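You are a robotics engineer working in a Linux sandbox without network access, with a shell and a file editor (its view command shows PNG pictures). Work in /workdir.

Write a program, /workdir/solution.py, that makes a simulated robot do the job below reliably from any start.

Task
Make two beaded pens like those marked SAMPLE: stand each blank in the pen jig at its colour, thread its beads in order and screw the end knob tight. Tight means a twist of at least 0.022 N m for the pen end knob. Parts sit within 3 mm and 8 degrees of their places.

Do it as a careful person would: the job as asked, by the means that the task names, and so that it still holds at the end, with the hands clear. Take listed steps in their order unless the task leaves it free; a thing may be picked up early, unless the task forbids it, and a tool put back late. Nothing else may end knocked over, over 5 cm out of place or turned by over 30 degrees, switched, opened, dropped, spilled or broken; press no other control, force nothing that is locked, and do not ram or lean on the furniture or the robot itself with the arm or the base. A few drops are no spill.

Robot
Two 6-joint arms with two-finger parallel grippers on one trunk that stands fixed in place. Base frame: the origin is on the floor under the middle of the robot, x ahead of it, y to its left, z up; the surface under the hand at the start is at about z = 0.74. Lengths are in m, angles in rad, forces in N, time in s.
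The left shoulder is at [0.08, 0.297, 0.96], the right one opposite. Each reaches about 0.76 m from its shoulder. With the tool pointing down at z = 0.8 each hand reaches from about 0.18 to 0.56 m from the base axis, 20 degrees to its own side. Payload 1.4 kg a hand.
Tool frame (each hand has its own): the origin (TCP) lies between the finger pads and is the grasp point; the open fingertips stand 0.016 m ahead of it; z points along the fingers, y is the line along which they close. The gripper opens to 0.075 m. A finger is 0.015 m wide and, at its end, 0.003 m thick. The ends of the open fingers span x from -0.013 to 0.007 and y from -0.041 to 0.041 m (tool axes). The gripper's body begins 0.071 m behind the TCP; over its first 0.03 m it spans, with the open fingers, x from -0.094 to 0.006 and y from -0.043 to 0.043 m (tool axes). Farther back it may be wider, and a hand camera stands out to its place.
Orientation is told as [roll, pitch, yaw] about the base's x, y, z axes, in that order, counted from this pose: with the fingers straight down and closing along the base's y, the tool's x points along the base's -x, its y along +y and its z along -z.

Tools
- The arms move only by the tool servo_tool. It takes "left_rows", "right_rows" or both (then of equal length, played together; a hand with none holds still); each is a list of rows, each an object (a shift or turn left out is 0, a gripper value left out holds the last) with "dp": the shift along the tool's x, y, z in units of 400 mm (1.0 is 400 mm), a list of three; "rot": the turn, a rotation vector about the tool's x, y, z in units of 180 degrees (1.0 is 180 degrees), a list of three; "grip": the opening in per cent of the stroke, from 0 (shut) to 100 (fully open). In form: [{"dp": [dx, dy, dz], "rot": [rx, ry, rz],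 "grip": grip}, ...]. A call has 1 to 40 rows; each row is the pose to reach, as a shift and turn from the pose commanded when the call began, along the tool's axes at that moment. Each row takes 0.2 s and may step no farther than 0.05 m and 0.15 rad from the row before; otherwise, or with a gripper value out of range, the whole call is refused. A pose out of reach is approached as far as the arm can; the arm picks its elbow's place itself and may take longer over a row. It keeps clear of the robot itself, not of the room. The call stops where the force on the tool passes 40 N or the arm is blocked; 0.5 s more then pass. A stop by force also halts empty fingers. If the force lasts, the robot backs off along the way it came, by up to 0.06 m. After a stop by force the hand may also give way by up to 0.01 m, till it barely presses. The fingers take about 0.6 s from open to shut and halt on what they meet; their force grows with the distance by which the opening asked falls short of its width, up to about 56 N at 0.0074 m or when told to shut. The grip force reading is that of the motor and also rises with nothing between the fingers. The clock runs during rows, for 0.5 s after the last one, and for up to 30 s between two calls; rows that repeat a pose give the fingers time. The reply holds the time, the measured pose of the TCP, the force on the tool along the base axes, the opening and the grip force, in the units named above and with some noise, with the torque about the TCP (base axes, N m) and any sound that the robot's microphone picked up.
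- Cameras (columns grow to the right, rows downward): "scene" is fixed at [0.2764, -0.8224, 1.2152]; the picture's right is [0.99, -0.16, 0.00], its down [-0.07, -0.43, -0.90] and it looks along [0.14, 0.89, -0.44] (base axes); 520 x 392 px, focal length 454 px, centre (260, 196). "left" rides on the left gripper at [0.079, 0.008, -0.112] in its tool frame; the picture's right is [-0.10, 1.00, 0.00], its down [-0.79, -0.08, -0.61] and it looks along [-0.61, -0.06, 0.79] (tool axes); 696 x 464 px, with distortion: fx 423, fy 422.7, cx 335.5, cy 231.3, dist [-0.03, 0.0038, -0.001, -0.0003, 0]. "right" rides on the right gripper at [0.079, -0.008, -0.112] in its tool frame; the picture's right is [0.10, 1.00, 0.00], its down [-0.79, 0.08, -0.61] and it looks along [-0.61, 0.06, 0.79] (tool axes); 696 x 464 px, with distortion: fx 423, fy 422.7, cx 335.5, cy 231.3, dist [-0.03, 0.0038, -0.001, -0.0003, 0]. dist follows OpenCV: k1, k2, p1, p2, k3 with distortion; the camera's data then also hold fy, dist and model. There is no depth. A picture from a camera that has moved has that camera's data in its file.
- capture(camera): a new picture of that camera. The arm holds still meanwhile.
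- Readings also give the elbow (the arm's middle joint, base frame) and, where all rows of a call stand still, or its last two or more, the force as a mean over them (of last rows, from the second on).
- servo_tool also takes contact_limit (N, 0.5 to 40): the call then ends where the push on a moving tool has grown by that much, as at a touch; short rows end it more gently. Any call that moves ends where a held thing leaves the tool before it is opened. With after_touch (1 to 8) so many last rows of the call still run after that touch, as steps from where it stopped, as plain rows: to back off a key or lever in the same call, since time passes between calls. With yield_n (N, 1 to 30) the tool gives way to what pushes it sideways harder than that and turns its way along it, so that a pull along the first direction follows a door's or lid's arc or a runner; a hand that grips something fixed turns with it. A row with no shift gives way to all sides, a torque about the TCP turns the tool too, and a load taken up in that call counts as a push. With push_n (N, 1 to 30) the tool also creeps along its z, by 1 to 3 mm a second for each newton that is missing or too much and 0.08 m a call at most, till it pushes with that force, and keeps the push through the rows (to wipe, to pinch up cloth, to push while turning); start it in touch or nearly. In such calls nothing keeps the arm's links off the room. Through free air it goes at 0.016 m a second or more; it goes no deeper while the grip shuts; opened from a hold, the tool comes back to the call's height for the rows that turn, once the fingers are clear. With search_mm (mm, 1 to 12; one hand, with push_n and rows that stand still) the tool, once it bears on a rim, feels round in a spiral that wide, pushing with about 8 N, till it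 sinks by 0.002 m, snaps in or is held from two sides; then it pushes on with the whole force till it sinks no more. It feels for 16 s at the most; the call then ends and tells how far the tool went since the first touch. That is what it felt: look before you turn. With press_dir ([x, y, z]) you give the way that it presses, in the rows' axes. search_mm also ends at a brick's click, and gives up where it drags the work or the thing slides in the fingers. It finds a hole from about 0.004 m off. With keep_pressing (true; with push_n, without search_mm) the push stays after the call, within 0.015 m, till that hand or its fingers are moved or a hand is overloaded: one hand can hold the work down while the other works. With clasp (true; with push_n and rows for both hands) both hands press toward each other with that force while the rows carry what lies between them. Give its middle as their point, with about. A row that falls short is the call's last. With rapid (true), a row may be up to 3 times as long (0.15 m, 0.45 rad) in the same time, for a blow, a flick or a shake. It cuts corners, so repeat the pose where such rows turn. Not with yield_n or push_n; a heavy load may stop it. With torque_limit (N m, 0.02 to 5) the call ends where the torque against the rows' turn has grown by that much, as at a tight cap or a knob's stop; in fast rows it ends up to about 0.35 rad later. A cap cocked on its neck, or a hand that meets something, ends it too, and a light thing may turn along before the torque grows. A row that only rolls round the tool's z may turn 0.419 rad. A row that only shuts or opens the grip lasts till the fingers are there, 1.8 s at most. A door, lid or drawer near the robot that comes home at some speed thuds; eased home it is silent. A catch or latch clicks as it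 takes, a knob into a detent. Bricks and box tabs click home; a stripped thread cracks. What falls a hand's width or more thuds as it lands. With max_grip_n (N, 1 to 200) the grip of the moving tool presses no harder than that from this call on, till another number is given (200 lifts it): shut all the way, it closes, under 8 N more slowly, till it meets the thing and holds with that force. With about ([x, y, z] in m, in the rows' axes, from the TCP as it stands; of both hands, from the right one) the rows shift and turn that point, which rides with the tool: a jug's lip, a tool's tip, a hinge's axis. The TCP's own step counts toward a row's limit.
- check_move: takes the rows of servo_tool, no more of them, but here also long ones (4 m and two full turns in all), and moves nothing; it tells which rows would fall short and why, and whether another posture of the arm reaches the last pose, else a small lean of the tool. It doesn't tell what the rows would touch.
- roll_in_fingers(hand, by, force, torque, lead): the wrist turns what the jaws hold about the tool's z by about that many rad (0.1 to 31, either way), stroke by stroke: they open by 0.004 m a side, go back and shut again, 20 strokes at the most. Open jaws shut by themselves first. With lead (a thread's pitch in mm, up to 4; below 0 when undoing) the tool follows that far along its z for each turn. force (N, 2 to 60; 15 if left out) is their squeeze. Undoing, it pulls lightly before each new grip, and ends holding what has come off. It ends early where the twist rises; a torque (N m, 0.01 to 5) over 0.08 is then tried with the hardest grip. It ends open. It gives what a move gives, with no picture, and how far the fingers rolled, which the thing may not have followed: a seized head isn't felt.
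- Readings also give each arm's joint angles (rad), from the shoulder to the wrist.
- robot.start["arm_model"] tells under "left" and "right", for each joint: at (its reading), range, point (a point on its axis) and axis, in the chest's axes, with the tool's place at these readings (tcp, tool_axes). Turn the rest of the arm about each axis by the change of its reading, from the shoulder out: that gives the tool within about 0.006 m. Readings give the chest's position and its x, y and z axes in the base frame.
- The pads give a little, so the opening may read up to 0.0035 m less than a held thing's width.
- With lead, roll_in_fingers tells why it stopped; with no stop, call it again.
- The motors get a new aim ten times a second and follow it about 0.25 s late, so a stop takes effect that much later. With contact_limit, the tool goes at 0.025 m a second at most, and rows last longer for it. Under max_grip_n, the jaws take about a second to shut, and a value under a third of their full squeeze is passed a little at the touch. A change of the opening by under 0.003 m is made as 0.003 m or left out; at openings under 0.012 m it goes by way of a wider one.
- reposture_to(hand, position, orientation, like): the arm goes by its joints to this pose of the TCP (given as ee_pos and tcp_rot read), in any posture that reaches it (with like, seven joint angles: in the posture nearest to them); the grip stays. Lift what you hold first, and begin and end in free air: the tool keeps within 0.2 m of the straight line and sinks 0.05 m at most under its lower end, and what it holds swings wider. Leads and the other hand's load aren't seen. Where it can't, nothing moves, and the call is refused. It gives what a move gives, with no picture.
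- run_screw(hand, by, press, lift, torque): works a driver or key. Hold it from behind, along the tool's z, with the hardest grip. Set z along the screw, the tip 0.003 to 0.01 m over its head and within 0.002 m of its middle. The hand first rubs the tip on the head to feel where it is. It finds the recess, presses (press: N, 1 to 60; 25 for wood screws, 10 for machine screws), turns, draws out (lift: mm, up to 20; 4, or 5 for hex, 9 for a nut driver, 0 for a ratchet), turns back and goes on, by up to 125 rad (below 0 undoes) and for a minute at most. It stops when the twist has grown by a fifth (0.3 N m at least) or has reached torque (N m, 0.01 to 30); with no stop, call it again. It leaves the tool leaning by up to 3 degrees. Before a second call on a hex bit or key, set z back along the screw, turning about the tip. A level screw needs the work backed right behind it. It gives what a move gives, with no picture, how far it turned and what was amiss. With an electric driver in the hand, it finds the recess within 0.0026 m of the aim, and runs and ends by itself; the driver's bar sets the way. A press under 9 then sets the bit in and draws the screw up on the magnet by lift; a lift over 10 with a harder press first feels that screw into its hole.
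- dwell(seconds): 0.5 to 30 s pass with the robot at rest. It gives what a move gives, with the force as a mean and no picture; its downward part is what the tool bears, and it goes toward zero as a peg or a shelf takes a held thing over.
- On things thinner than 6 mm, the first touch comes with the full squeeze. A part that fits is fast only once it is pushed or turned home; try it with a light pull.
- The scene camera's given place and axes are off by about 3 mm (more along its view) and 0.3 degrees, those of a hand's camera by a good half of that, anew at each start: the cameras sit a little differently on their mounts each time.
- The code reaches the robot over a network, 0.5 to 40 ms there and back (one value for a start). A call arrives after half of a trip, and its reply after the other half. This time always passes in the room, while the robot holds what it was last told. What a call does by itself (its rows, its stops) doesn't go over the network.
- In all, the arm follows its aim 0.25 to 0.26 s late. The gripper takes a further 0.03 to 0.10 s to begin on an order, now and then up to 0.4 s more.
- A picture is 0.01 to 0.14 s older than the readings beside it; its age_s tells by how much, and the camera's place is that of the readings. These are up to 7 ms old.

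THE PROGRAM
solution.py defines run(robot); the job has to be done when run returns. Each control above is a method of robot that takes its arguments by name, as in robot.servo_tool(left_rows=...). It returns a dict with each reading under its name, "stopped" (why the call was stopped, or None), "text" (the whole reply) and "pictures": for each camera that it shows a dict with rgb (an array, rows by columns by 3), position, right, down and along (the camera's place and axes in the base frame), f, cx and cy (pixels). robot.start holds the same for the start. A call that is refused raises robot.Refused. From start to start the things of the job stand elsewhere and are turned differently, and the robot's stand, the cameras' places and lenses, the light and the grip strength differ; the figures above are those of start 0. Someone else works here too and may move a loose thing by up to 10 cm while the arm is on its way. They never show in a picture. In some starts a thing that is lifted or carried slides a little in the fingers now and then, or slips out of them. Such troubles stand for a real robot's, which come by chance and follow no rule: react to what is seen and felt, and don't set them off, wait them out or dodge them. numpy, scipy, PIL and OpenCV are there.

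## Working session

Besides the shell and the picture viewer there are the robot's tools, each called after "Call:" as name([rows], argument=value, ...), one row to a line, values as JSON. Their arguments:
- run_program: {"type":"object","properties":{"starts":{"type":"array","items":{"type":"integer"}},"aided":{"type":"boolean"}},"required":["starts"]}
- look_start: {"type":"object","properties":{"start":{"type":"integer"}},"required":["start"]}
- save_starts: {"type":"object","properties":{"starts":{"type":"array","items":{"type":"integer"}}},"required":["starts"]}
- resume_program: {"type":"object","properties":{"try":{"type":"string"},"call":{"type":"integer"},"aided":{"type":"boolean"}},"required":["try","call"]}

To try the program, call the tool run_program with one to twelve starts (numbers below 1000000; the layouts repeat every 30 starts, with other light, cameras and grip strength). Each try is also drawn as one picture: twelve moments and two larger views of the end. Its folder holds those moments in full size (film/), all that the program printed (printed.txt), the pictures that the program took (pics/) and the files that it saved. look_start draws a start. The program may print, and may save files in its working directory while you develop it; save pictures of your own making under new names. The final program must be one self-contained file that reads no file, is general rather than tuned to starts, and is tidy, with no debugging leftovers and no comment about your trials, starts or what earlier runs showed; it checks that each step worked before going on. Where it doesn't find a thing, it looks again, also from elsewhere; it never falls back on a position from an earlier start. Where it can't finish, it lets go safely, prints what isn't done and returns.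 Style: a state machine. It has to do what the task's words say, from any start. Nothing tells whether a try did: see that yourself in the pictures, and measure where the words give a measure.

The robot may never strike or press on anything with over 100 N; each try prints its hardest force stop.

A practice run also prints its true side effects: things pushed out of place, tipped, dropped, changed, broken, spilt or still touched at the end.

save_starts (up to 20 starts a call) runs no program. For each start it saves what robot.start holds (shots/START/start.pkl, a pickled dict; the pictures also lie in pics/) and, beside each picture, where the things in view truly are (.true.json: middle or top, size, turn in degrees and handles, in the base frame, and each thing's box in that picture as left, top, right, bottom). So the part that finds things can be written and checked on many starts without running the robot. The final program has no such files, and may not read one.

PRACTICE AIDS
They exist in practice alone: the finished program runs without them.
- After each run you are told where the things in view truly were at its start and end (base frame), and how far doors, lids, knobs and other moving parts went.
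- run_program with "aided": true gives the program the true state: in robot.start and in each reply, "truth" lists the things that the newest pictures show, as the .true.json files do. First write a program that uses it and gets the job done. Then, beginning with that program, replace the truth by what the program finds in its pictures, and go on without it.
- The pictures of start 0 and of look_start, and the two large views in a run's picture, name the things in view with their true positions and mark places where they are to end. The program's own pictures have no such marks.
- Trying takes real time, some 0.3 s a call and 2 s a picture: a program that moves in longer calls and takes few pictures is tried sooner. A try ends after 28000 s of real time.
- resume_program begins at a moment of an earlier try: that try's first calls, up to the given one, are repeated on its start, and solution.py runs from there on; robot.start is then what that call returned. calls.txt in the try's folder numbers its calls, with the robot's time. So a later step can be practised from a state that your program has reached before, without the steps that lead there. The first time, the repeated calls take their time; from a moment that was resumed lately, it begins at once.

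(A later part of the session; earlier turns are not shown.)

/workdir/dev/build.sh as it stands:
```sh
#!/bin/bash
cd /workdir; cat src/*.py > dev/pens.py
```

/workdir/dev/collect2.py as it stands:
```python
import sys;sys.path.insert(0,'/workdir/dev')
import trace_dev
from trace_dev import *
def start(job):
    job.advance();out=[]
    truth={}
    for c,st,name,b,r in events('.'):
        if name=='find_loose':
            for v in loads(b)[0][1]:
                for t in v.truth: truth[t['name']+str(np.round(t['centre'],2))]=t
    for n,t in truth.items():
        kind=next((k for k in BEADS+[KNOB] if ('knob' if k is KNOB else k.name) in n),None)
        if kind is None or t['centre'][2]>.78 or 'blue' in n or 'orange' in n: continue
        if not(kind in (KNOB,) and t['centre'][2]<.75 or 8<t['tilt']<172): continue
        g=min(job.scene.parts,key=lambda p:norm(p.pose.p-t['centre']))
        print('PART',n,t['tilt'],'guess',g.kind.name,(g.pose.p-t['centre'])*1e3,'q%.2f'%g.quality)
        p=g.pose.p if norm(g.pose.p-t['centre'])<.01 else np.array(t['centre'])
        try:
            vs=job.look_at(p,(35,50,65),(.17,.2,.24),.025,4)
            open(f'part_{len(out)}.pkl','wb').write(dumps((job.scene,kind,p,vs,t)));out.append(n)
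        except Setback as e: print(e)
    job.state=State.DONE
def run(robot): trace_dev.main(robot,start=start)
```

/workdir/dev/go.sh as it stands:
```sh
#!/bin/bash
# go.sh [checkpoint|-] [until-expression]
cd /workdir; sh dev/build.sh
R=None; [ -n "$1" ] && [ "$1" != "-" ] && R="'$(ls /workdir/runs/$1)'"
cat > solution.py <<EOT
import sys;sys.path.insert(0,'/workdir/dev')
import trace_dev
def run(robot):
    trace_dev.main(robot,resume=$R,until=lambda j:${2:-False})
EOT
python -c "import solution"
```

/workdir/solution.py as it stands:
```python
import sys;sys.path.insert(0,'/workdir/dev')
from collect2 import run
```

```bash
cd /workdir && cat src/60_scene.py
```

```text
# ---------------------------------------------------------------- what stands on the table

JIG_TOP, SAMPLE_TOP, HOLDER_TOP = TABLE + 0.05, TABLE + 0.045, TABLE + 0.04
FELT, RIM = TABLE + 0.008, TABLE + 0.012
STANDING = TABLE + 0.055        # the height of a standing blank's origin
TIP = STANDING + BLANK_TIP      # the height of the rod's tip
STACK = 0.07                    # the beads of one pen
CELL = 2 * MM
GRID = np.moveaxis(np.mgrid[0.17:0.8:CELL, -0.62:0.5:CELL], 0, -1)
ANY_WAY = Rotation.random(700, random_state=0).as_matrix()


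@dataclass(eq=False)
class Part:
    kind: Kind
    pose: Pose
    quality: float = 0.0
    checked: bool = False       # a hand has had a close look at it

    @property
    def axis(self):
        return self.pose.R[:, 2]

    @property
    def claim(self):
        """Which of two fits at one place to believe; a knob is so plain that a bead would fit as one too."""
        return self.quality - 0.25 * (self.kind is KNOB)

    @property
    def upright(self):
        return abs(self.axis[2]) > math.cos(12 * DEG)

    @property
    def solids(self):
        body = Solid.around(self.pose.apply(self.kind.points))
        if self.kind.blank:
            return [body, Solid.around(self.pose.apply(lathe((1.5, BLANK_FOOT / MM), (1.5, BLANK_TIP / MM))))]
        if not self.kind.square and abs(self.axis[2]) > 0.99:
            return [Solid(body.x, body.y, body.low, body.high, self.kind.radius)]
        return [body]


def mosaic(views, z, solids=()):
    """The median of what the pictures show at one height, as hue, saturation and brightness on the grid."""
    points = np.dstack([GRID, np.full(GRID.shape[:2], z)])
    layers = []
    for view in views:
        colour = view.table_colour()
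        exposure = 1 if colour is None else 100 / np.mean(colour * view.gain)
        image = view.balanced() * np.float32(exposure)
        image[view.cover(5) | view.mask([solid.corners for solid in solids], 2)] = np.nan
        pixels, sight = view.project(points), points - view.camera.p
        layers.append(sample(image, pixels))
        layers[-1][~view.inside(pixels) | (norm(sight) > 0.52) | (unit(sight)[..., 2] > -0.45)
                   | (sight @ view.camera.R[:, 2] < 0.05)] = np.nan
    layers = np.sort(layers, 0)
    count = np.isfinite(layers).sum(0, keepdims=True)
    return to_hsv(np.nan_to_num(np.take_along_axis(layers, count // 2, 0)[0]))


def peaks(response, count, least):
    """The grid places of the highest local maxima."""
    tops = np.argwhere((response == cv2.dilate(response, np.ones((7, 7)))) & (response > least))
    return [GRID[tuple(top)] for top in sorted(tops, key=lambda top: -response[tuple(top)])[:count]]


def blobs(image, sigma=2.6):
    """High at bright spots, but not along bright lines."""
    across, down = slopes(blur(image, sigma))
    (xx, xy), (_, yy) = slopes(across), slopes(down)
    return -4 * sigma ** 2 * ((xx + yy) / 2 + np.hypot((xx - yy) / 2, xy))


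def evened(hsv):
    """A mosaic with the shading of the table taken out."""
    usual = cv2.medianBlur(np.uint8(np.where(hsv[..., 2] > 0, hsv[..., 2], 100).clip(0, 255)), 21)
    return hsv * np.dstack([np.ones(usual.shape + (2,)), 100 / np.clip(usual, 50, 125)])


def cell_at(place):
    return tuple(np.clip(np.round((place[:2] - GRID[0, 0]) / CELL).astype(int), 0, np.array(GRID.shape[:2]) - 1))


def footprint(solids, grow):
    mask = np.zeros(GRID.shape[:2], np.uint8)
    for solid in solids:
        corners = (dataclasses.replace(solid, radius=solid.radius + grow).corners[:, :2] - GRID[0, 0]) / CELL
        cv2.fillConvexPoly(mask, cv2.convexHull(np.int32(np.round(corners[:, ::-1]))), 1)
    return mask > 0


def patches_of(kind, point, views, solids=(), most=5, margin=0.012):
    """Evidence from the nearest pictures in which the point is in plain view."""
    patches = []
    for view in sorted(views, key=lambda view: norm(view.camera.p - point)):
        pixel = view.project(point)
        if view.camera.local(point)[2] > 0.05 and view.inside(pixel, 8) and len(patches) < most:
            hidden = view.cover(2) | view.mask([s.corners for s in solids if s.may_hide(point, view.camera.p)], 2)
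            if not hidden[int(pixel[1]), int(pixel[0])]:
                patches.append(Patch(view, Pose(point, np.eye(3)), kind, hidden, margin))
    return patches


def stub(blank):
    """What shows of a standing blank's barrel, about the blank's own origin."""
    return Kind(blank.name, blank.colour, lathe((6, 0), (6, 35)), bores=(), cut=(-1,))


def scatter(point, reach, step, turns=(0,)):
    offsets = np.arange(-reach, reach + step / 2, step)
    return [Pose(point + [dx, dy, 0], rot_z(turn)) for dx in offsets for dy in offsets for turn in turns]


def fit_upright(kind, point, views, solids=(), reach=0.006, turns=(0,)):
    """Fit an upright thing whose height is known."""
    patches = patches_of(kind, point, views, solids, margin=reach + 0.008)
    if not patches:
        return Fit(Pose(point, np.eye(3)), 0.0, 0.0, 0.0)
    return fit_pose(patches, scatter(point, reach, reach / 3, turns), np.diag([reach / 3, reach / 3, MM]),
                    (0, 0, 0.06 * (len(turns) > 1)), lambda p, R: 0.02 * ((p[:, 2] - point[2]) / MM) ** 2)


class Scene:
    """The jig, the samples, the loose things and how far each pen has got."""

    def __init__(self):
        self.holes = {}         # the mouth of each colour's hole in the jig
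        self.samples = {}       # the origin of each colour's sample pen
        self.fixtures = []
        self.holder = []
        self.boards = []
        self.clutter = []
        self.parts = []
        self.pens = {}          # what is threaded on each blank that stands in the jig

    def on_axis(self, name, z):
        return np.r_[self.holes[name][:2], z]

    def stack_top(self, name, count=None):
        """The height up to which a pen is filled by its first so many parts."""
        return STANDING + BLANK_COLLAR + sum(kind.height for kind in self.pens[name][:count])

    def pen_solids(self, name):
        x, y, _ = self.holes[name]
        collar, top = self.stack_top(name, 0), self.stack_top(name) + 0.004 * (KNOB in self.pens[name])
        solids = [Solid(x, y, TABLE, collar, 0.008), Solid(x, y, TABLE, TIP, 0.004)]
        return solids + [Solid(x, y, collar, top, 0.013)] * bool(self.pens[name])

    def tall_solids(self, without=None):
        return (self.fixtures + self.holder + [s for name in self.pens if name != without for s in self.pen_solids(name)]
                + [s for part in self.parts if part.kind.blank and part is not without for s in part.solids])

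    def space(self, without=None):
        """Everything that the arms have to keep clear of, but for one part or the pen of one colour."""
        solids = self.tall_solids(without) + self.clutter
        solids += [s for part in self.parts if not part.kind.blank and part is not without for s in part.solids]
        for board in self.boards:
            solids.append(dataclasses.replace(board, high=FELT))
            for sign in (-1, 1):
                end, side = board.frame.apply(sign * (board.halves - 2 * MM) * np.eye(3)[:2])
                solids += [Solid(*end[:2], TABLE, RIM, 0, 4 * MM, board.width, board.yaw),
                           Solid(*side[:2], TABLE, RIM, 0, board.length, 4 * MM, board.yaw)]
        return Space(solids)

    def supports(self, point):
        """The heights on which a thing at this place may rest."""
        for board in self.boards:
            inside = (board.halves - abs(board.frame.local(point)))[:2].min()
            if inside > -0.008:
                return np.array([FELT] if inside > 0.014 else [TABLE, FELT, RIM])
        return np.array([TABLE])

    def find_fixtures(self, views):
        """The jig and the block of samples each bear a pink and a teal ring, the one on wood, the other on white."""
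        top = mosaic(views, (JIG_TOP + SAMPLE_TOP) / 2)
        distance = norm(np.moveaxis(np.mgrid[-10:11, -10:11], 0, -1)) * CELL
        ring, land = abs(distance - 0.0105) < 0.003, distance > 0.016
        template = np.float32(ring / ring.sum() - 0.5 * land / land.sum())
        pinks, teals = (peaks(cv2.filter2D(kind.colour.likeness(top), -1, template), 8, 0.12) for kind in RINGS.values())
        pairs = [(a, b) for a in pinks for b in teals if abs(norm(a - b) - 0.07) < 0.012]
        wood, white = (blur(colour.likeness(top), 3) for colour in (WOOD, Colour(0, 999, -1, 0.2, 130)))
        jigs = [[fit_upright(kind, np.r_[place, JIG_TOP], views) for kind, place in zip(RINGS.values(), pair)]
                for pair in pairs if wood[cell_at(np.mean(pair, 0))] > 0.5]
        samples = next((pair for pair in pairs if white[cell_at(np.mean(pair, 0))] > 0.3), None)
        if not jigs or samples is None:
            raise Setback('the jig or the samples are not in view')
        rings = max(jigs, key=lambda fits: min(fit.quality for fit in fits))
        pens = [fit_upright(stub(kind), np.r_[place, STANDING - JIG_TOP + SAMPLE_TOP], views, reach=0.012)
                for kind, place in zip(BLANKS.values(), samples)]
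        if min(fit.quality for fit in rings + pens) < 0.5:
            raise Setback('the jig or the samples are not seen clearly')
        self.holes = {name: np.r_[fit.pose.p[:2], JIG_TOP] for name, fit in zip(BLANKS, rings)}
        self.samples = {name: fit.pose.p for name, fit in zip(BLANKS, pens)}
        self.fixtures = [Solid(x, y, TABLE, TABLE + 0.185, 0.012) for x, y, _ in self.samples.values()]
        for (a, b), high in ((self.holes.values(), JIG_TOP), (self.samples.values(), SAMPLE_TOP)):
            x, y, _ = (a + b) / 2
            self.fixtures += [Solid(x, y, TABLE, high, 0, 0.13, 0.06, heading(a - b)),
                              Solid(x, y, TABLE, TABLE + 0.003, 0, 0.17, 0.02, heading(a - b))]

    def read_sample(self, name, views):
        """The row of beads, from the collar up, that best explains a sample pen; each picture may be a little off in height."""
        collar = self.samples[name] + BLANK_COLLAR * UP
        full, slack = round(STACK / MM), 6
        worth = {}
        for kind in BEADS:
            centres = collar + (np.arange(-slack, full + slack) * MM + kind.height / 2)[:, None] * UP
            patches = patches_of(kind, collar + STACK / 2 * UP, views, most=6, margin=0.042)
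            worth[kind] = round(kind.height / MM), np.array([patch.colouring(centres) for patch in patches])
        if len(patches) < 2:
            raise Setback(f'the {name} sample is not in view')

        def rows(beads, height, total):
            if height == full:
                yield total.max(1).mean() / full - 0.02 * len(beads), beads
            for kind, (step, table) in worth.items():
                if height + step <= full:
                    yield from rows(beads + [kind], height + step, total + step * table[:, height:height + 2 * slack + 1])

        merit, beads = max(rows([], 0, 0), key=lambda row: row[0])
        if merit < 0.25:
            raise Setback(f'the {name} sample is not seen clearly')
        return beads

    def find_loose(self, views):
        """Make the list of loose things anew."""
        self.holder, self.boards, self.clutter, self.parts = [], [], [], []
        self.find_holder(views)
        low = mosaic(views, RIM, self.tall_solids())
        self.find_boards(BOARD.colour.likeness(low), views)
        layers = [evened(layer) for layer in (low, mosaic(views, TABLE + 0.006, self.tall_solids()))]
        found = []
        for kind in BEADS + [KNOB]:
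            response = np.max([blobs(kind.colour.likeness(layer)) for layer in layers], 0)
            for place in peaks(response, 18 if kind in (GOLD, KNOB) else 10, 0.18):
                found.append(self.locate(kind, np.r_[place, self.supports(np.r_[place, 0])[0] + kind.height / 2], views))
        for part in sorted(filter(None, found), key=lambda part: -part.claim):
            if all(norm(part.pose.p - other.pose.p) > 0.012 for other in self.parts):
                self.parts.append(part)
        known = footprint(self.tall_solids() + self.boards + [s for part in self.parts for s in part.solids], 0.008)
        odd = (low[..., 2] > 0) & ~known & ((low[..., 1] > 0.25) | (abs(low[..., 2] - 105) > 60))
        odd = cv2.morphologyEx(cv2.morphologyEx(np.uint8(odd), cv2.MORPH_CLOSE, np.ones((3, 3))), cv2.MORPH_OPEN, np.ones((4, 4)))
        labels, count = ndimage.label(odd)
        for label in range(1, count + 1):
            solid = Solid.around(np.c_[GRID[labels == label], np.full((labels == label).sum(), TABLE)])
            solid.high += 0.026 if min(solid.length, solid.width) < 0.045 else 0.15
            self.clutter.append(solid)

    def find_holder(self, views):
        wood = WOOD.likeness(mosaic(views, HOLDER_TOP)) * ~footprint(self.fixtures, 0.008)
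        for place in peaks(blur(wood, 10), 1, 0.45):
            holder = fit_upright(HOLDER, np.r_[place, HOLDER_TOP - HOLDER.height / 2], views, self.tall_solids(),
                                 0.021, np.arange(0, 180, 9) * DEG).pose
            self.holder = [Solid(*holder.p[:2], TABLE, HOLDER_TOP, 0, *HOLDER.size[:2], heading(holder.R[:, 0]))]
            for kind in (kind for name, kind in BLANKS.items() if name not in self.pens):
                fits = [fit_upright(stub(kind), np.r_[holder.apply([x, 0, 0])[:2], STANDING - MM], views, reach=0.009)
                        for x in (-0.03, 0.03)]
                best = max(fits, key=lambda fit: fit.quality)
                if best.quality > 0.7:
                    self.parts.append(Part(kind, best.pose, best.quality))

    def find_boards(self, wood, views):
        offsets = np.moveaxis(np.mgrid[-56:57, -56:57], 0, -1) * CELL
        turns = np.arange(0, 180, 2) * DEG
        responses = []
        for turn in turns:
            inside = (BOARD.size[:2] / 2 - abs(offsets @ rot_z(turn)[:2, :2])).min(-1)
            rim, felt = abs(inside - 2 * MM) < 3 * MM, inside > 8 * MM
            responses.append(cv2.filter2D(wood, -1, np.float32(rim / rim.sum() - felt / felt.sum()), borderType=cv2.BORDER_CONSTANT))
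        for place in peaks(np.max(responses, 0), 6, 0.41):
            if all(norm(place - [board.x, board.y]) > 0.09 for board in self.boards):
                turn = turns[np.argmax([response[cell_at(place)] for response in responses])]
                fit = fit_upright(BOARD, np.r_[place, RIM - BOARD.height / 2], views, self.tall_solids(), 0.003,
                                  (turn - DEG, turn + DEG))
                self.boards.append(Solid(*fit.pose.p[:2], TABLE, RIM, 0, *BOARD.size[:2], heading(fit.pose.R[:, 0])))

    def locate(self, kind, point, views):
        """The part of this kind that rests near a point, however it lies; None if the pictures show none."""
        patches = patches_of(kind, point, views, self.tall_solids())
        if not patches:
            return None
        supports = self.supports(point)

        def doubt(positions, rotations):
            lowest = positions[:, 2] + (rotations[:, 2] @ kind.points.T).min(1)
            return (0.012 * (abs(lowest[:, None] - supports).min(1) / MM) ** 2
                    + (0.2 if len(supports) == 1 else 0.08) * kind.unsteadiness(rotations))

        def resting(place, R):
            return [Pose(np.r_[place[:2], support - (kind.points @ R[2]).min()], R) for support in supports]

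        turns = np.arange(0, 180, 15) * DEG if kind.square else (0,)
        guesses = [pose for guess in scatter(point, 0.005, 0.0025, turns) for pose in resting(guess.p, guess.R)]
        best = forgiving(patches, fit_pose(patches, guesses, 1.5 * MM * np.eye(3), (0, 0, 0.12 * kind.square), doubt))
        if best.quality < 0.4:
            return None
        guesses = [pose for R in ANY_WAY[::len(supports)] for pose in resting(best.pose.p, R)]
        turn = (0.15, 0.15, 0.15 * kind.square)
        tilted = forgiving(patches, fit_pose(patches, guesses, 1.5 * MM * np.eye(3), turn, doubt, 12, 8))
        if tilted.score > best.score + 0.09 and not Part(kind, tilted.pose).upright:
            best = tilted
        quality = best.quality * min(1.0, 0.55 + 0.25 * best.seen * len(patches))
        return Part(kind, best.pose, quality) if quality > (0.45 if kind is KNOB else 0.7) else None

    def locate_blank(self, guess, views):
        fit = fit_upright(stub(guess.kind), guess.pose.p, views, reach=0.009)
        return Part(guess.kind, fit.pose, fit.quality) if fit.quality > 0.7 else None

    def shows_part(self, name, index, views):
        """Whether the pictures show a pen's part, or at -1 its barrel, where it belongs; None if they do not show that place."""
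        if index < 0:
            kind, point = stub(BLANKS[name]), self.on_axis(name, STANDING)
        else:
            kind = self.pens[name][index]
            point = self.on_axis(name, self.stack_top(name, index) + kind.height / 2 + 0.003 * (kind is KNOB))
        patches = patches_of(kind, point, views, self.tall_solids(name))
        if not patches:
            return None
        turns = (0, 0, 1.0 * kind.square)
        return forgiving(patches, track(patches, Pose(point, np.eye(3)), 0.006, turns, 0.1)).quality > kind.least
```

```bash
cd /workdir && cat src/70_plan.py; cat dev/trace_dev.py dev/lg.sh dev/ed.py
```

```text
# ---------------------------------------------------------------- planning

PITCHES = np.arange(20, 101, 5) * DEG       # at which the fingers can bring a part to the jig
BLANK_HOLDS = (0.023, 0.062, 0.09)          # on the barrel, and on the rod if that is out of reach
YAW_STEP = 7 * DEG
BACK_OFF = 0.04


def holding(point, R):
    return Pose(point - R @ GRIP, R)


def ahead(R):
    """The level direction in which a tool with these axes faces."""
    return unit(np.cross(R[:, 1], UP))


def headings(hand, pitch, points, space, gap, theirs):
    """The headings from which a hand can bring its grip to these points and back off from the last, each with its merit."""
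    radial = heading(points[0] - hand.base)
    found = {}
    for turn in np.arange(-15, 16) * YAW_STEP:
        R = attitude(radial + turn, pitch)
        joints = [hand.joints_for(holding(point, R), 0.1) for point in points]
        if all(q is not None for q in joints):
            spheres = hand.spheres(joints[-1], gap)
            room = min(space.clearance(np.vstack([spheres, spheres - np.r_[BACK_OFF * ahead(R), 0]])),
                       separation(spheres, theirs) - 0.006)
            if room > 0.005:
                found[radial + turn] = 25 * min(room, 0.02) + 2 * min(0.4, *map(hand.freedom, joints)) - 0.3 * abs(turn)
    return found


def headings_from(hand, pose, centre, space, theirs):
    """The steps of a clockwise turn of the tool about an upright axis, as far as it is free, to a third of a turn."""
    turns = []
    for turn in -np.arange(1, 18) * YAW_STEP:
        q = hand.joints_for(pose.turned(rot_z(turn), centre), 0.07)
        if q is None or min(space.clearance(hand.spheres(q, 0.03)), separation(hand.spheres(q, 0.03), theirs)) < 0.003:
            break
        turns.append(turn)
    if not turns:
        raise Setback(f'the {hand.name} hand has no room to turn')
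    return turns


def longest_stroke(yaws):
    """The first and the last heading of the longest clockwise run, of at most a third of a turn."""
    runs = [(first, last) for i, last in enumerate(yaws) for steps, first in enumerate(yaws[i:i + 18])
            if first - last < (steps + 0.5) * YAW_STEP]
    return max(runs, key=lambda run: run[0] - run[1] - 0.01 * abs(sum(run) / 2 - np.mean(yaws)), default=(0, 0))


@dataclass
class Grasp:
    hand: Hand
    pose: Pose                  # of the tool, measured from the part's origin along the base axes
    width: float
    end: int                    # the end of the part that goes first
    delivery: np.ndarray        # the tool's axes at the jig; None where the part has to be set down first
    gap: float = FULL_GAP


class Planner:
    """Chooses hands and poses that reach and keep clear of everything."""

    def __init__(self, rig, scene):
        self.rig, self.scene = rig, scene

    def resting(self, hand):
        other = self.rig.other(hand)
        return other.spheres(other.rest, FULL_GAP)

    def delivery(self, hand, pitch, name, kind, hold):
        """The merit of the best way to bring a part to its pen at this pitch, and the tool's axes; None if there is none."""
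        low = STANDING + hold if kind.blank else TIP + kind.height / 2 - (0.004 if kind is KNOB else 0.02)
        points = [self.scene.on_axis(name, low + rise) for rise in (0.075 if kind.blank else 0.045, 0)]
        found = headings(hand, pitch, points, Space(self.scene.tall_solids(name)), 0.036, self.resting(hand))
        if not found:
            return None
        if kind is not KNOB:
            yaw = max(found, key=found.get)
            return found[yaw], attitude(yaw, pitch)
        first, last = longest_stroke(list(found))
        return (min(first - last, 1.6) + 0.3 * found[first], attitude(first, pitch)) if first - last > 0.9 else None

    def facing(self, hand, held, name):
        """The tool's axes for bringing a part, as it is held, to its pen; None if it has to be grasped anew."""
        x, y, z = held.axis
        pitch = math.atan2(-x, -z)
        if abs(y) > 0.25 or not PITCHES[0] - 0.1 < pitch < PITCHES[-1] + 0.1:
            return None
        best = self.delivery(hand, pitch, name, held.kind, held.pose.local(GRIP)[2])

    @staticmethod
    def closing_axes(part):
        """The directions across the bore along which the fingers can close on a part."""
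        if part.kind.square:
            axes = [sign * part.pose.R[:, i] for i in (0, 1) for sign in (-1, 1)]
        else:
            flat = unit(np.cross(part.axis, UP + [1e-3, 0, 0]))
            axes = [rot_exp(turn * part.axis) @ flat for turn in np.arange(0, 360, 10) * DEG]
        return [axis for axis in axes if abs(axis[2]) < 0.45]

    def direct_options(self, part, name):
        """Grasps with which the part can go straight to its pen, each with its merit."""
        deliveries = {}
        for y, end, pitch in itertools.product(self.closing_axes(part), part.kind.bores or (-1,), PITCHES):
            up = -end * part.axis
            R = np.array([np.cross(y, up), y, up]).T @ attitude(0, pitch)
            for hand, hold in itertools.product(self.rig.hands, BLANK_HOLDS if part.kind.blank else (0,)):
                option = self.option(hand, part, R, hold, end)
                if option:
                    key = hand, pitch, name, part.kind, hold
                    if key not in deliveries:
                        deliveries[key] = self.delivery(*key)
                    if deliveries[key]:
                        yield option[0] + deliveries[key][0], dataclasses.replace(option[1], delivery=deliveries[key][1])

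    def any_options(self, part):
        """All grasps that may lift the part, each with its merit."""
        axes = self.closing_axes(part)
        if part.kind.points is BALL:
            axes = [rot_z(turn)[:, 1] for turn in np.arange(0, 360, 15) * DEG]
        elif abs(part.axis[2]) < 0.6 and not part.kind.blank:
            axes += [part.axis, -part.axis]
        for y, pitch, hand in itertools.product(axes, np.arange(-30, 61, 5) * DEG, self.rig.hands):
            forward = unit(np.cross(y, UP))
            option = self.option(hand, part, np.array([forward, y, np.cross(forward, y)]).T @ attitude(0, pitch), 0, -1)
            if option:
                yield option

    def option(self, hand, part, R, hold, end):
        """A grasp and its merit, if it is within reach."""
        pose = holding(hold * part.axis, R)
        q = hand.solve(pose.shifted(part.pose.p)) if R[2, 2] < -0.15 else None
        if q is None or hand.freedom(q) < 0.08:
            return None
        if part.kind.blank and pose.local(BLANK_TIP * part.axis)[2] < -0.05:
            return None
        on_rod = hold > BLANK_COLLAR
        width = 0.003 if on_rod else np.ptp(part.kind.points @ part.pose.R.T @ R[:, 1])
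        pitch = math.atan2(R[:, 2] @ ahead(R), -R[2, 2])
        merit = (2 * min(hand.freedom(q), 0.35) - 0.5 * abs(pitch - (1.0 if part.kind.blank and part.upright else 0.45))
                 - 0.15 * abs(wrap(heading(ahead(R)) - heading(part.pose.p - hand.base))) - 2 * abs(R[2, 1]) - 15 * hold)
        return merit, Grasp(hand, pose, width, end, None)

    def fit_in(self, grasp, part, space, slack, stretch):
        """The grasp, raised till the open fingers have slack all round; None if they would lose their hold first."""
        hand, R = grasp.hand, grasp.pose.R
        corners = part.kind.points @ part.pose.R.T
        reach = corners @ R[:, 1]
        most = 2 * MM if part.kind.blank else corners[reach > reach.max() - 0.5 * MM, 2].max() + stretch
        gap = grasp.width + 2 * slack + (0.016 if part.kind.blank else 0.004)
        floor = self.scene.supports(part.pose.p)
        lowest = part.pose.p[2] + corners[:, 2].min()
        origin = part.pose.p + UP * (0 if part.kind.blank else floor[np.argmin(abs(floor - lowest))] - lowest)
        joints = [hand.joints_for(grasp.pose.shifted(origin + rise * UP), 0.06) for rise in (0, lift_of(part))]
        if any(q is None for q in joints):
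            return None
        spheres = hand.spheres(joints[0], gap)
        spheres[:, 3] += 4 * MM * (spheres[:, 3] > 0.0095)
        if separation(spheres, self.resting(hand)) < 0.02:
            return None
        spheres = spheres[(space.distances(spheres).min(1) < 0.008) | (spheres[:, 2] - spheres[:, 3] < TABLE + 0.002)]
        shaken = np.vstack([spheres + np.r_[slack * rot_z(turn) @ ahead(R), 0] for turn in np.arange(4) * 90 * DEG])
        for rise in np.arange(4 * MM if part.kind.square else MM, most + 1e-6, 0.8 * MM):
            if not len(shaken) or space.clearance(shaken + [0, 0, rise, 0]) > 0.4 * MM:
                return dataclasses.replace(grasp, pose=grasp.pose.shifted(rise * UP), gap=gap)
        return None

    def in_sight(self, grasp, part):
        eye = (grasp.pose @ grasp.hand.mount).p + 0.02 * UP
        beam = np.c_[part.pose.p + np.linspace(0.2, 0.9, 15)[:, None] * eye, np.full(15, 0.004)]
        return Space(self.scene.tall_solids(part)).clearance(beam, False) > 0

    def grasp(self, part, name, direct_only=False):
        """The best grasp of a part; a roomy one that needs a second grasp is preferred to a very tight direct one."""
        space = self.scene.space(part)
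        ranked = {}
        for direct, slack, stretch in ((1, 5, 3), (1, 3, 3), (0, 4, 3), (1, 1.5, 4.5), (0, 1.5, 4.5), (1, 0.3, 6), (0, 0.3, 6)):
            if not direct and (direct_only or part.kind.blank and part.upright):
                continue
            if direct not in ranked:
                options = self.direct_options(part, name) if direct else self.any_options(part)
                ranked[direct] = [grasp for _, grasp in
                                  sorted(options, key=lambda option: -option[0] - 0.8 * self.in_sight(option[1], part))]
            for grasp in ranked[direct]:
                grasp = self.fit_in(grasp, part, space, slack * MM, stretch * MM)
                if grasp:
                    return grasp
        return None

    def set_down(self, hand, held, name):
        """A tool pose that rests the held part on a free spot, if possible so that it can go to its pen from there."""
        space = self.scene.space()
        spots = np.array([(x, y, TABLE + 0.002, 0) for x in np.arange(0.27, 0.46, 0.015) for y in np.arange(-0.2, 0.21, 0.02)])
        worth = np.minimum(space.distances(spots).min(1), 0.06) - 0.15 * norm(spots[:, :2] - [0.35, 0])
        tool = hand.pose
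        part = tool @ held.pose
        options = []
        for up in [UP] + [sign * part.R[:, i] for sign in (-1, 1) for i in ((0, 1, 2) if held.kind.square else (2,))]:
            for spot, turn in itertools.product(spots[np.argsort(-worth)[:30:6], :2], np.arange(0, 360, 20) * DEG):
                R = rot_z(turn) @ swing(up, UP) @ part.R
                placed = Part(held.kind, Pose(np.r_[spot, TABLE - (held.kind.points @ R[2]).min()], R))
                pose = placed.pose @ held.pose.inverse()
                joints = [hand.joints_for(pose.shifted(rise * UP), 0.1) for rise in (0.004, 0.06)]
                if all(q is not None for q in joints) and not (held.kind.blank and placed.upright):
                    spheres = hand.spheres(joints[0], 0.04)
                    room = min(space.clearance(spheres, False), separation(spheres, self.resting(hand)) - 0.02)
                    if room > 0.006 and space.clearance(spheres) > 0:
                        merit = (placed.upright - 2 * held.kind.unsteadiness(R[None])[0] + 20 * min(room, 0.03)
                                 + min(hand.freedom(joints[0]), 0.4))
                        options.append((merit, pose, placed))
        if not options:
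            raise Setback(f'no free spot for the {held.kind.name}')
        options.sort(key=lambda option: -option[0])
        good = (option for option in options[:36:3] if self.grasp(option[2], name, direct_only=True))
        return next(good, options[0])[1:]

    def screwing(self, name):
        """The hand that turns the knob, its pitch and stroke, and the pose in which the other holds the barrel."""
        space = Space(self.scene.tall_solids(name))
        knob = [self.scene.on_axis(name, TIP + rise) for rise in (0.035, 0.002)]
        barrel = self.scene.on_axis(name, STANDING + 0.021)
        options = []
        for worker, pitch in itertools.product(self.rig.hands, np.array([65, 75]) * DEG):
            holder = self.rig.other(worker)
            holds = headings(holder, pitch, [barrel], space, 0.034, self.resting(holder))
            for yaw in sorted(holds, key=holds.get)[::-1][:8:2]:
                hold = holding(barrel + 0.003 * ahead(attitude(yaw, pitch)), attitude(yaw, pitch))
                q = holder.joints_for(hold)
                if q is None:
                    continue
                for slope in np.array([25, 35, 45, 60]) * DEG:
                    first, last = longest_stroke(list(headings(worker, slope, knob, space, 0.03, holder.spheres(q, 0.034))))
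                    options.append((first - last + 0.5 * holds[yaw] - 0.4 * abs(slope - 0.6), worker, slope, first, last, hold))
        options = [option for option in options if option[3] - option[4] > 0.5]
        if not options:
            raise Setback(f'no room to screw the {name} pen tight')
        return max(options, key=lambda option: option[0])[1:]


def lift_of(part):
    """How far a part is raised to get it clear of its place."""
    return 0.075 if part.kind.blank else 0.05
"""dev only: logging, recording and checkpoints around pens.py"""
import sys,pickle,io,os,time,traceback,functools,importlib.util,shutil
sys.path.insert(0,'/workdir/dev')
import pens as P
from pens import *
np.set_printoptions(precision=1,suppress=True,linewidth=220)
SING={'k:'+k.name:k for k in BEADS+[KNOB,HOLDER,BOARD]+list(BLANKS.values())+list(RINGS.values())};SING['ball']=BALL
BYID={id(v):k for k,v in SING.items()}
RGB={}
class Pk(pickle.Pickler):
    def persistent_id(s,o):
        if id(o) in BYID: return BYID[id(o)]
        if id(o) in RGB: return ('rgb',RGB[id(o)][0])
        if isinstance(o,Proxy): return 'robot'
@functools.lru_cache(400)
def rgb_of(path): return np.ascontiguousarray(cv2.imread(path)[...,::-1])
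class Un(pickle.Unpickler):
    robot=None
    def persistent_load(s,k):
        if k=='robot': return s.robot
        if isinstance(k,tuple):
            a=rgb_of(k[1]);RGB[id(a)]=(k[1],a);return a
        return SING[k]
def dumps(o): b=io.BytesIO();Pk(b).dump(o);return b.getvalue()
def loads(b,robot=None): u=Un(io.BytesIO(b));u.robot=robot;return u.load()
def events(d):
    f=open(d+'/events.pkl','rb')
    while True:
        try: yield pickle.load(f)
        except EOFError: return
class Proxy:
    def __init__(s,r): s.r=r;s.calls=0;s.start=r.start;s.Refused=r.Refused;s.truth=[];s.time=0
    def __getattr__(s,n):
        def f(**k):
            s.calls+=1;r=getattr(s.r,n)(**k);s.time=r.get('time',s.time)
            if n=='capture': s.truth=r.get('truth') or []
            if r.get('stopped'): print('   STOP',s.calls,r['stopped'][:110])
            for l in r.get('text','').split('\n'):
                if 'sound' in l or 'heard' in l: print('   SOUND',s.calls,l)
            return r
        return f
def near(views,kind,p):
    key='knob' if kind is KNOB else kind.name.split()[0]+' pen' if 'blank' in kind.name else kind.name
    c=[t for v in views for t in getattr(v,'truth',[]) if key in t['name']]
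    if not c: return '-'
    t=min(c[::-1],key=lambda t:norm(np.array(t['centre'])-p));c=np.array(t['centre'])-.033*UP*('blank' in kind.name)
    return f"e{(p-c)*1e3} T{t['tilt']}"
def tilt(R): return angle_between(R[:,2],UP)/DEG
def main(robot,resume=None,until=None,start=None):
    rb=Proxy(robot);os.makedirs('v',exist_ok=True);os.makedirs('ck',exist_ok=True);ev=open('events.pkl','wb');shutil.copy('/workdir/dev/pens.py','pens_used.py')
    out=sys.stdout;sys.stdout=open('log.txt','w',buffering=1)
    look=Rig.look
    def mylook(self,name):
        v=look(self,name);v.truth=rb.truth;v.call=rb.calls;p=os.path.abspath(f'v/{rb.calls}.jpg')
        cv2.imwrite(p,v.rgb[...,::-1],[cv2.IMWRITE_JPEG_QUALITY,97,cv2.IMWRITE_JPEG_SAMPLING_FACTOR,cv2.IMWRITE_JPEG_SAMPLING_FACTOR_444]);RGB[id(v.rgb)]=(p,v.rgb);return v
    Rig.look=mylook
    mv=open('moves.txt','w');send=Rig.send
    def mysend(s,paths,gaps=None,**o):
        r=send(s,paths,gaps,**o)
        for h in paths: print(rb.calls,h.name[0],len(paths[h]),'t%.1f'%rb.time,'grip',h.pose.apply(GRIP)*1e3,'lag',(h.pose.apply(GRIP)-h.aim.apply(GRIP))*1e3,'dq',np.round((h.read-h.told)/DEG,2).tolist(),'gap%.1f'%(h.gap*1e3),'F',s.reply[h.name+'_contact_force'],o or '',file=mv,flush=True)
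        return r
    Rig.send=mysend
    def rec(owner,name,show):
        f=getattr(owner,name)
        def g(*a,**k):
            b=dumps((a,k));r=None
            try: r=f(*a,**k);return r
            finally:
                pickle.dump((rb.calls,job.state.value,name,b,dumps(r)),ev);ev.flush()
                try: t=show(r,*a,**k) if r is not None else 'None'
                except Exception as e: t=repr(e)
                if t: print(f'   {rb.calls} {name}',t)
        setattr(owner,name,g)
    rec(P,'register',lambda r,v,h,o:f'{r}')
    rec(P,'follow_held',lambda r,p,h,vs:f'n{len(vs)} q{r.quality:.2f} seen{r.seen:.2f} loc{p.pose.p*1e3} tilt{tilt(r.pose.R):.1f} {near(vs,p.kind,r.pose.p)}')
    rec(P,'follow_loose',lambda r,p,vs,s:f'd{(r.p-p.pose.p)*1e3} {near(vs,p.kind,r.p)}')
    rec(P,'find_marks',lambda r,m,p,vs,*a,**k:f'{m[0].name} q{r.quality:.2f} seen{r.seen:.2f} d{(r.pose.p-p)*1e3} at{r.pose.p*1e3}'+(f' foot{(job.foot-r.pose.p)*1e3}' if job.held else ''))
    rec(Scene,'shows_part',lambda r,s,n,i,vs:f'{n} {i} {r}')
    rec(Scene,'read_sample',lambda r,s,n,vs:' '.join(k.name for k in r))
    rec(Scene,'find_loose',None)
    loc=Scene.locate
    rec(Scene,'locate_blank',lambda r,s,g,vs:f'q{r.quality:.2f} {near(vs,r.kind,r.pose.p)}')
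    def myloc(s,k,p,vs):
        if len(vs)>5: return loc(s,k,p,vs)
        b=dumps(((s,k,p,vs),{}));r=loc(s,k,p,vs);pickle.dump((rb.calls,job.state.value,'locate',b,dumps(r)),ev)
        print(f'   {rb.calls} locate',k.name,r and f'q{r.quality:.2f} at{r.pose.p*1e3} tilt{tilt(r.pose.R):.0f} {near(vs,k,r.pose.p)}');return r
    Scene.locate=myloc
    gr=Planner.grasp
    def mygr(s,p,n,direct_only=False):
        g=gr(s,p,n,direct_only)
        if not direct_only:
            def yp(R): return f'{heading(ahead(R))/DEG:.0f}/{math.atan2(R[:,2]@ahead(R),-R[2,2])/DEG:.0f}'
            print('   grasp',g and f'{g.hand.name} {yp(g.pose.R)} g{(g.gap-g.width)*1e3:.0f} z{g.pose.apply(GRIP)[2]*1e3:.0f}>'+('RELAY' if g.delivery is None else yp(g.delivery)))
        return g
    Planner.grasp=mygr
    st=Rig.settle
    def myst(s,h,g,*a,**k):
        c=rb.calls;st(s,h,g,*a,**k);print(f'   {rb.calls} settle n{rb.calls-c} miss{(h.pose.p-g.p)*1e3}')
    Rig.settle=myst
    gp=Rig.grip
    def mygp(s,h,gap,**k):
        gp(s,h,gap,**k)
        if gap==0: print(f'   {rb.calls} grip {h.gap*1e3:.1f} F{s.reply[h.name+"_grip_force"]} z{h.pose.apply(GRIP)[2]*1e3:.1f}')
    Rig.grip=mygp
    if resume:
        job,rb.calls=loads(open(resume,'rb').read(),rb);job.rig.note(robot.start)
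    else: job=Job(rb)
    if start: start(job)
    t0=time.time();log=[]
    while job.state is not State.DONE:
        open(f'ck/{rb.calls}_{job.state.value}.pkl','wb').write(dumps((job,rb.calls)))
        if until and until(job): break
        if job.state is not State.CHOOSE: print(f'== {rb.calls} {job.state.value} {job.step} t{rb.time:.0f} real{time.time()-t0:.0f}',flush=True)
        s=job.state;n=sum(job.setbacks.values());c=rb.calls
        try: job.advance()
        except Exception: traceback.print_exc(file=sys.stdout);break
        if sum(job.setbacks.values())>n: log.append(f'{c}:{s.value}{job.step}')
    job.report()
    sys.stdout=out
    print(*[l[:150] for l in open('log.txt').read().split('\n') if l and l[0] not in ' =' and not l.startswith(('The ','Not done'))][:8],sep='\n')
    print('SUM calls',rb.calls,'t',int(rb.time),'real',int(time.time()-t0),'pens',{k:len(v) for k,v in job.scene.pens.items()},'tight',job.tight,'setbacks',log)
#!/bin/bash
# lg.sh run from to : log lines between two call numbers
awk -v a=$2 -v b=$3 '{n=($1=="=="||$1=="STOP"||$1=="SOUND")?$2:$1; if(n+0>0)c=n+0; if(c>=a&&c<=b)print}' /workdir/runs/$1/log.txt | grep -v "register True" | cut -c1-${4:-140}
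def sub(f,a,b,n=1):
    import glob
    f=glob.glob(f'/workdir/src/{f}*')[0] if f[0].isdigit() else f
    s=open(f).read();assert s.count(a)==n,(f,a,s.count(a));open(f,'w').write(s.replace(a,b))
```

```bash
cd /workdir && sh dev/go.sh - "sum(j.setbacks.values())>=4" && cat solution.py && df -h . | tail -1 && du -sh runs
```

```text
import sys;sys.path.insert(0,'/workdir/dev')
import trace_dev
def run(robot):
    trace_dev.main(robot,resume=None,until=lambda j:sum(j.setbacks.values())>=4)
/dev/vda        252G  4.2G   78G   6% /
2.5G	runs
```

Call:
run_program(starts=[3,4,7,9], aided=true)

```text
start 3: the program ran to its end; ended at 174 s after 107 calls; force stops 0; side effects: pen blank teal is still touched; picture: runs/028_start3/film.png
truly, at the start (base frame, m): pink pen blank middle [0.666, 0.026, 0.827], turned -75.0 degrees; cream ball bead middle [0.389, -0.317, 0.756], turned -106.0 degrees; gold spacer bead middle [0.53, -0.37, 0.744], turned -114.0 degrees; red book bead middle [0.459, 0.084, 0.759], turned -132.0 degrees; gold spacer bead middle [0.592, -0.18, 0.744], turned -117.0 degrees; pink ball bead middle [0.348, -0.112, 0.748], turned -3.0 degrees; teal pen blank middle [0.65, 0.084, 0.827], turned -75.0 degrees; purple cube bead middle [0.421, 0.068, 0.755], turned 174.0 degrees; yellow daisy bead middle [0.538, -0.423, 0.745], turned -56.0 degrees; white barrel bead middle [0.372, -0.205, 0.758], turned 65.0 degrees; gold spacer bead middle [0.358, -0.249, 0.752], turned 179.0 degrees; green ball bead middle [0.486, -0.036, 0.748], turned -66.0 degrees; pen end knob middle [0.485, 0.134, 0.756], turned 132.0 degrees; pen end knob middle [0.374, 0.062, 0.756], turned 117.0 degrees; blue ball bead middle [0.423, 0.157,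 0.756], turned -105.0 degrees; bead board middle [0.429, 0.084, 0.746], turned -105.0 degrees
truly, at the end (base frame, m): pink pen blank middle [0.498, -0.105, 0.828], turned -79.0 degrees; cream ball bead middle [0.389, -0.317, 0.756], turned -106.0 degrees; gold spacer bead middle [0.53, -0.37, 0.744], turned -114.0 degrees; gold spacer bead middle [0.592, -0.18, 0.744], turned -117.0 degrees; pink ball bead middle [0.348, -0.112, 0.748], turned -3.0 degrees; teal pen blank middle [0.5, -0.174, 0.915], turned -90.0 degrees; purple cube bead middle [0.421, 0.068, 0.755], turned 174.0 degrees; yellow daisy bead middle [0.538, -0.423, 0.745], turned -56.0 degrees; white barrel bead middle [0.372, -0.205, 0.758], turned 65.0 degrees; gold spacer bead middle [0.358, -0.249, 0.752], turned 179.0 degrees; pen end knob middle [0.374, 0.062, 0.756], turned 117.0 degrees; bead board middle [0.373, -0.288, 0.746], turned -106.0 degrees; bead board middle [0.429, 0.084, 0.746], turned -105.0 degrees; orange cube bead middle [0.343, -0.303, 0.755], turned -106.0 degrees; pen blank holder middle [0.655, 0.052, 0.76], turned -75.0 degrees; letter e block middle [0.52, 0.235, 0.752], turned -89.0 degrees
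stand: the teal blank did not go into the jig
set_down: no free spot for the teal blank
set_down: no free spot for the teal blank
set_down: no free spot for the teal blank
SUM calls 107 t 173 real 230 pens {'pink': 0} tight set() setbacks ["100:stand('teal', -1)", "107:set_down('teal', -1)", "107:set_down('teal', -1)", "107:set_down('teal', -1)"]

start 4: the program ran to its end; ended at 886 s after 639 calls; force stops 0; side effects: none; picture: runs/028_start4/film.png
truly, at the start (base frame, m): pink pen blank middle [0.669, 0.016, 0.827], turned -90.0 degrees; cream ball bead middle [0.479, -0.351, 0.748], turned -167.0 degrees; gold spacer bead middle [0.387, -0.251, 0.752], turned -69.0 degrees; red book bead middle [0.547, 0.19, 0.751], turned 151.0 degrees; gold spacer bead middle [0.634, -0.061, 0.744], turned -39.0 degrees; pink ball bead middle [0.377, -0.011, 0.748], turned 175.0 degrees; teal pen blank middle [0.669, 0.076, 0.827], turned -90.0 degrees; purple cube bead middle [0.512, 0.099, 0.747], turned -95.0 degrees; yellow daisy bead middle [0.59, -0.35, 0.745], turned 135.0 degrees; white barrel bead middle [0.491, -0.164, 0.75], turned -12.0 degrees; gold spacer bead middle [0.354, -0.165, 0.752], turned -69.0 degrees; green ball bead middle [0.545, -0.021, 0.748], turned 7.0 degrees; pen end knob middle [0.427, 0.272, 0.756], turned -76.0 degrees; pen end knob middle [0.402, 0.171, 0.756], turned -76.0 degrees; blue ball bead middle [0.381, 0.261, 0.756], turned -76.0 degrees; bead board middle [0.42, 0.199, 0.746], turned -76.0 degrees
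truly, at the end (base frame, m): pink pen blank middle [0.498, -0.004, 0.828], turned -88.0 degrees; cream ball bead middle [0.498, -0.004, 0.842], turned -122.0 degrees; gold spacer bead middle [0.499, -0.003, 0.884], turned 4.0 degrees; red book bead middle [0.499, -0.003, 0.869], turned 145.0 degrees; gold spacer bead middle [0.498, -0.075, 0.884], turned -60.0 degrees; pink ball bead middle [0.498, -0.002, 0.896], turned 168.0 degrees; teal pen blank middle [0.498, -0.075, 0.828], turned -118.0 degrees; purple cube bead middle [0.497, -0.074, 0.841], turned -129.0 degrees; yellow daisy bead middle [0.498, -0.075, 0.854], turned 173.0 degrees; white barrel bead middle [0.497, -0.075, 0.869], turned -6.0 degrees; gold spacer bead middle [0.498, -0.003, 0.854], turned -54.0 degrees; green ball bead middle [0.545, -0.021, 0.748], turned 7.0 degrees; pen end knob middle [0.427, 0.272, 0.756], turned -76.0 degrees; pen end knob middle [0.402, 0.171, 0.756], turned -76.0 degrees; pen blank holder middle [0.666, 0.044, 0.76], turned -91.0 degrees; bead board middle [0.383, -0.178, 0.746], turned -69.0 degrees
inspect: the cream ball is no longer where it was
pick: the fingers cannot get at the green ball
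pick: the fingers cannot get at the green ball
pick: the fingers cannot get at the green ball
SUM calls 639 t 886 real 1118 pens {'pink': 5, 'teal': 4} tight set() setbacks ["119:inspect('pink', 0)", "335:pick('teal', 4)", "390:pick('teal', 4)", "639:pick('teal', 4)"]

start 7: the program ran to its end; ended at 1035 s after 735 calls; force stops 0; side effects: none; picture: runs/028_start7/film.png
truly, at the start (base frame, m): pink pen blank middle [0.67, 0.009, 0.827], turned -107.0 degrees; cream ball bead middle [0.457, -0.248, 0.756], turned -69.0 degrees; gold spacer bead middle [0.463, -0.306, 0.752], turned -110.0 degrees; red book bead middle [0.512, 0.19, 0.759], turned 139.0 degrees; gold spacer bead middle [0.536, -0.206, 0.744], turned 121.0 degrees; pink ball bead middle [0.425, 0.044, 0.748], turned -146.0 degrees; teal pen blank middle [0.688, 0.066, 0.827], turned -107.0 degrees; purple cube bead middle [0.486, 0.156, 0.755], turned -109.0 degrees; yellow daisy bead middle [0.438, -0.369, 0.745], turned -96.0 degrees; white barrel bead middle [0.44, -0.051, 0.75], turned -112.0 degrees; gold spacer bead middle [0.396, -0.222, 0.752], turned -69.0 degrees; green ball bead middle [0.565, -0.02, 0.748], turned 154.0 degrees; pen end knob middle [0.527, 0.231, 0.756], turned -26.0 degrees; pen end knob middle [0.44, 0.171, 0.756], turned -109.0 degrees; bead board middle [0.47, 0.185, 0.746], turned -109.0 degrees; blue ball bead middle [0.47, 0.258, 0.756], turned -109.0 degrees
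truly, at the end (base frame, m): pink pen blank middle [0.497, -0.006, 0.828], turned -101.0 degrees; cream ball bead middle [0.598, 0.009, 0.749], turned -18.0 degrees; gold spacer bead middle [0.498, -0.075, 0.884], turned -13.0 degrees; red book bead middle [0.497, -0.008, 0.853], turned 147.0 degrees; gold spacer bead middle [0.497, -0.008, 0.868], turned 145.0 degrees; pink ball bead middle [0.496, -0.008, 0.88], turned -139.0 degrees; teal pen blank middle [0.498, -0.075, 0.828], turned -124.0 degrees; purple cube bead middle [0.498, -0.075, 0.841], turned -109.0 degrees; yellow daisy bead middle [0.498, -0.076, 0.854], turned -59.0 degrees; white barrel bead middle [0.497, -0.075, 0.869], turned -136.0 degrees; gold spacer bead middle [0.497, -0.007, 0.838], turned -45.0 degrees; green ball bead middle [0.565, -0.022, 0.748], turned 154.0 degrees; pen end knob middle [0.527, 0.231, 0.756], turned -26.0 degrees; pen end knob middle [0.44, 0.172, 0.756], turned -109.0 degrees; bead board middle [0.425, -0.235, 0.746], turned -69.0 degrees; orange cube bead middle [0.411, -0.265, 0.755], turned -69.0 degrees
pick: the teal blank is no longer where it was
pick: the fingers cannot get at the green ball
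pick: the fingers cannot get at the green ball
pick: the fingers cannot get at the green ball
SUM calls 735 t 1034 real 1288 pens {'pink': 5, 'teal': 4} tight set() setbacks ["87:pick('teal', -1)", "540:set_down('teal', 2)", "625:pick('teal', 4)", "680:pick('teal', 4)", "735:pick('teal', 4)"]

start 9: the program ran to its end; ended at 1008 s after 742 calls; force stops 0; side effects: bead cube1 is still touched; bead daisy1 is still touched; picture: runs/028_start9/film.png
truly, at the start (base frame, m): pink pen blank middle [0.717, -0.11, 0.827], turned -105.0 degrees; cream ball bead middle [0.41, -0.363, 0.756], turned -87.0 degrees; gold spacer bead middle [0.365, -0.412, 0.752], turned -87.0 degrees; red book bead middle [0.65, -0.01, 0.751], turned -122.0 degrees; gold spacer bead middle [0.38, -0.276, 0.752], turned -16.0 degrees; pink ball bead middle [0.454, -0.031, 0.748], turned -65.0 degrees; teal pen blank middle [0.733, -0.052, 0.827], turned -105.0 degrees; purple cube bead middle [0.499, 0.088, 0.755], turned -88.0 degrees; yellow daisy bead middle [0.424, -0.4, 0.753], turned 20.0 degrees; white barrel bead middle [0.393, -0.182, 0.75], turned -73.0 degrees; gold spacer bead middle [0.359, -0.32, 0.752], turned -87.0 degrees; green ball bead middle [0.394, -0.088, 0.748], turned 157.0 degrees; pen end knob middle [0.516, 0.164, 0.756], turned 30.0 degrees; pen end knob middle [0.451, 0.087, 0.756], turned -88.0 degrees; blue ball bead middle [0.448, 0.179, 0.756], turned -88.0 degrees; bead board middle [0.385, -0.341, 0.746], turned -87.0 degrees
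truly, at the end (base frame, m): pink pen blank middle [0.498, -0.106, 0.828], turned -159.0 degrees; cream ball bead middle [0.499, -0.106, 0.842], turned -88.0 degrees; gold spacer bead middle [0.498, -0.107, 0.854], turned -69.0 degrees; red book bead middle [0.498, -0.106, 0.869], turned 168.0 degrees; gold spacer bead middle [0.499, -0.107, 0.884], turned -10.0 degrees; pink ball bead middle [0.499, -0.107, 0.896], turned -129.0 degrees; teal pen blank middle [0.498, -0.174, 0.828], turned -112.0 degrees; purple cube bead middle [0.497, -0.173, 0.841], turned -90.0 degrees; yellow daisy bead middle [0.498, -0.173, 0.854], turned 48.0 degrees; white barrel bead middle [0.498, -0.173, 0.869], turned -85.0 degrees; gold spacer bead middle [0.498, -0.172, 0.884], turned -71.0 degrees; green ball bead middle [0.498, -0.172, 0.896], turned 130.0 degrees; pen end knob middle [0.498, -0.172, 0.916], turned -67.0 degrees; pen end knob middle [0.499, -0.107, 0.916], turned -167.0 degrees; bead board middle [0.381, -0.34, 0.746], turned -86.0 degrees; pen blank holder middle [0.721, -0.082, 0.76], turned -104.0 degrees
survey: the jig or the samples are not seen clearly
survey: the jig or the samples are not seen clearly
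tighten: the fingers did not close on the pink barrel
tighten: the fingers did not close on the teal barrel
SUM calls 742 t 1007 real 1287 pens {'pink': 6, 'teal': 6} tight set() setbacks ['0:surveyNone', '43:surveyNone', "630:tighten('pink', 6)", "735:tighten('teal', 6)"]
```

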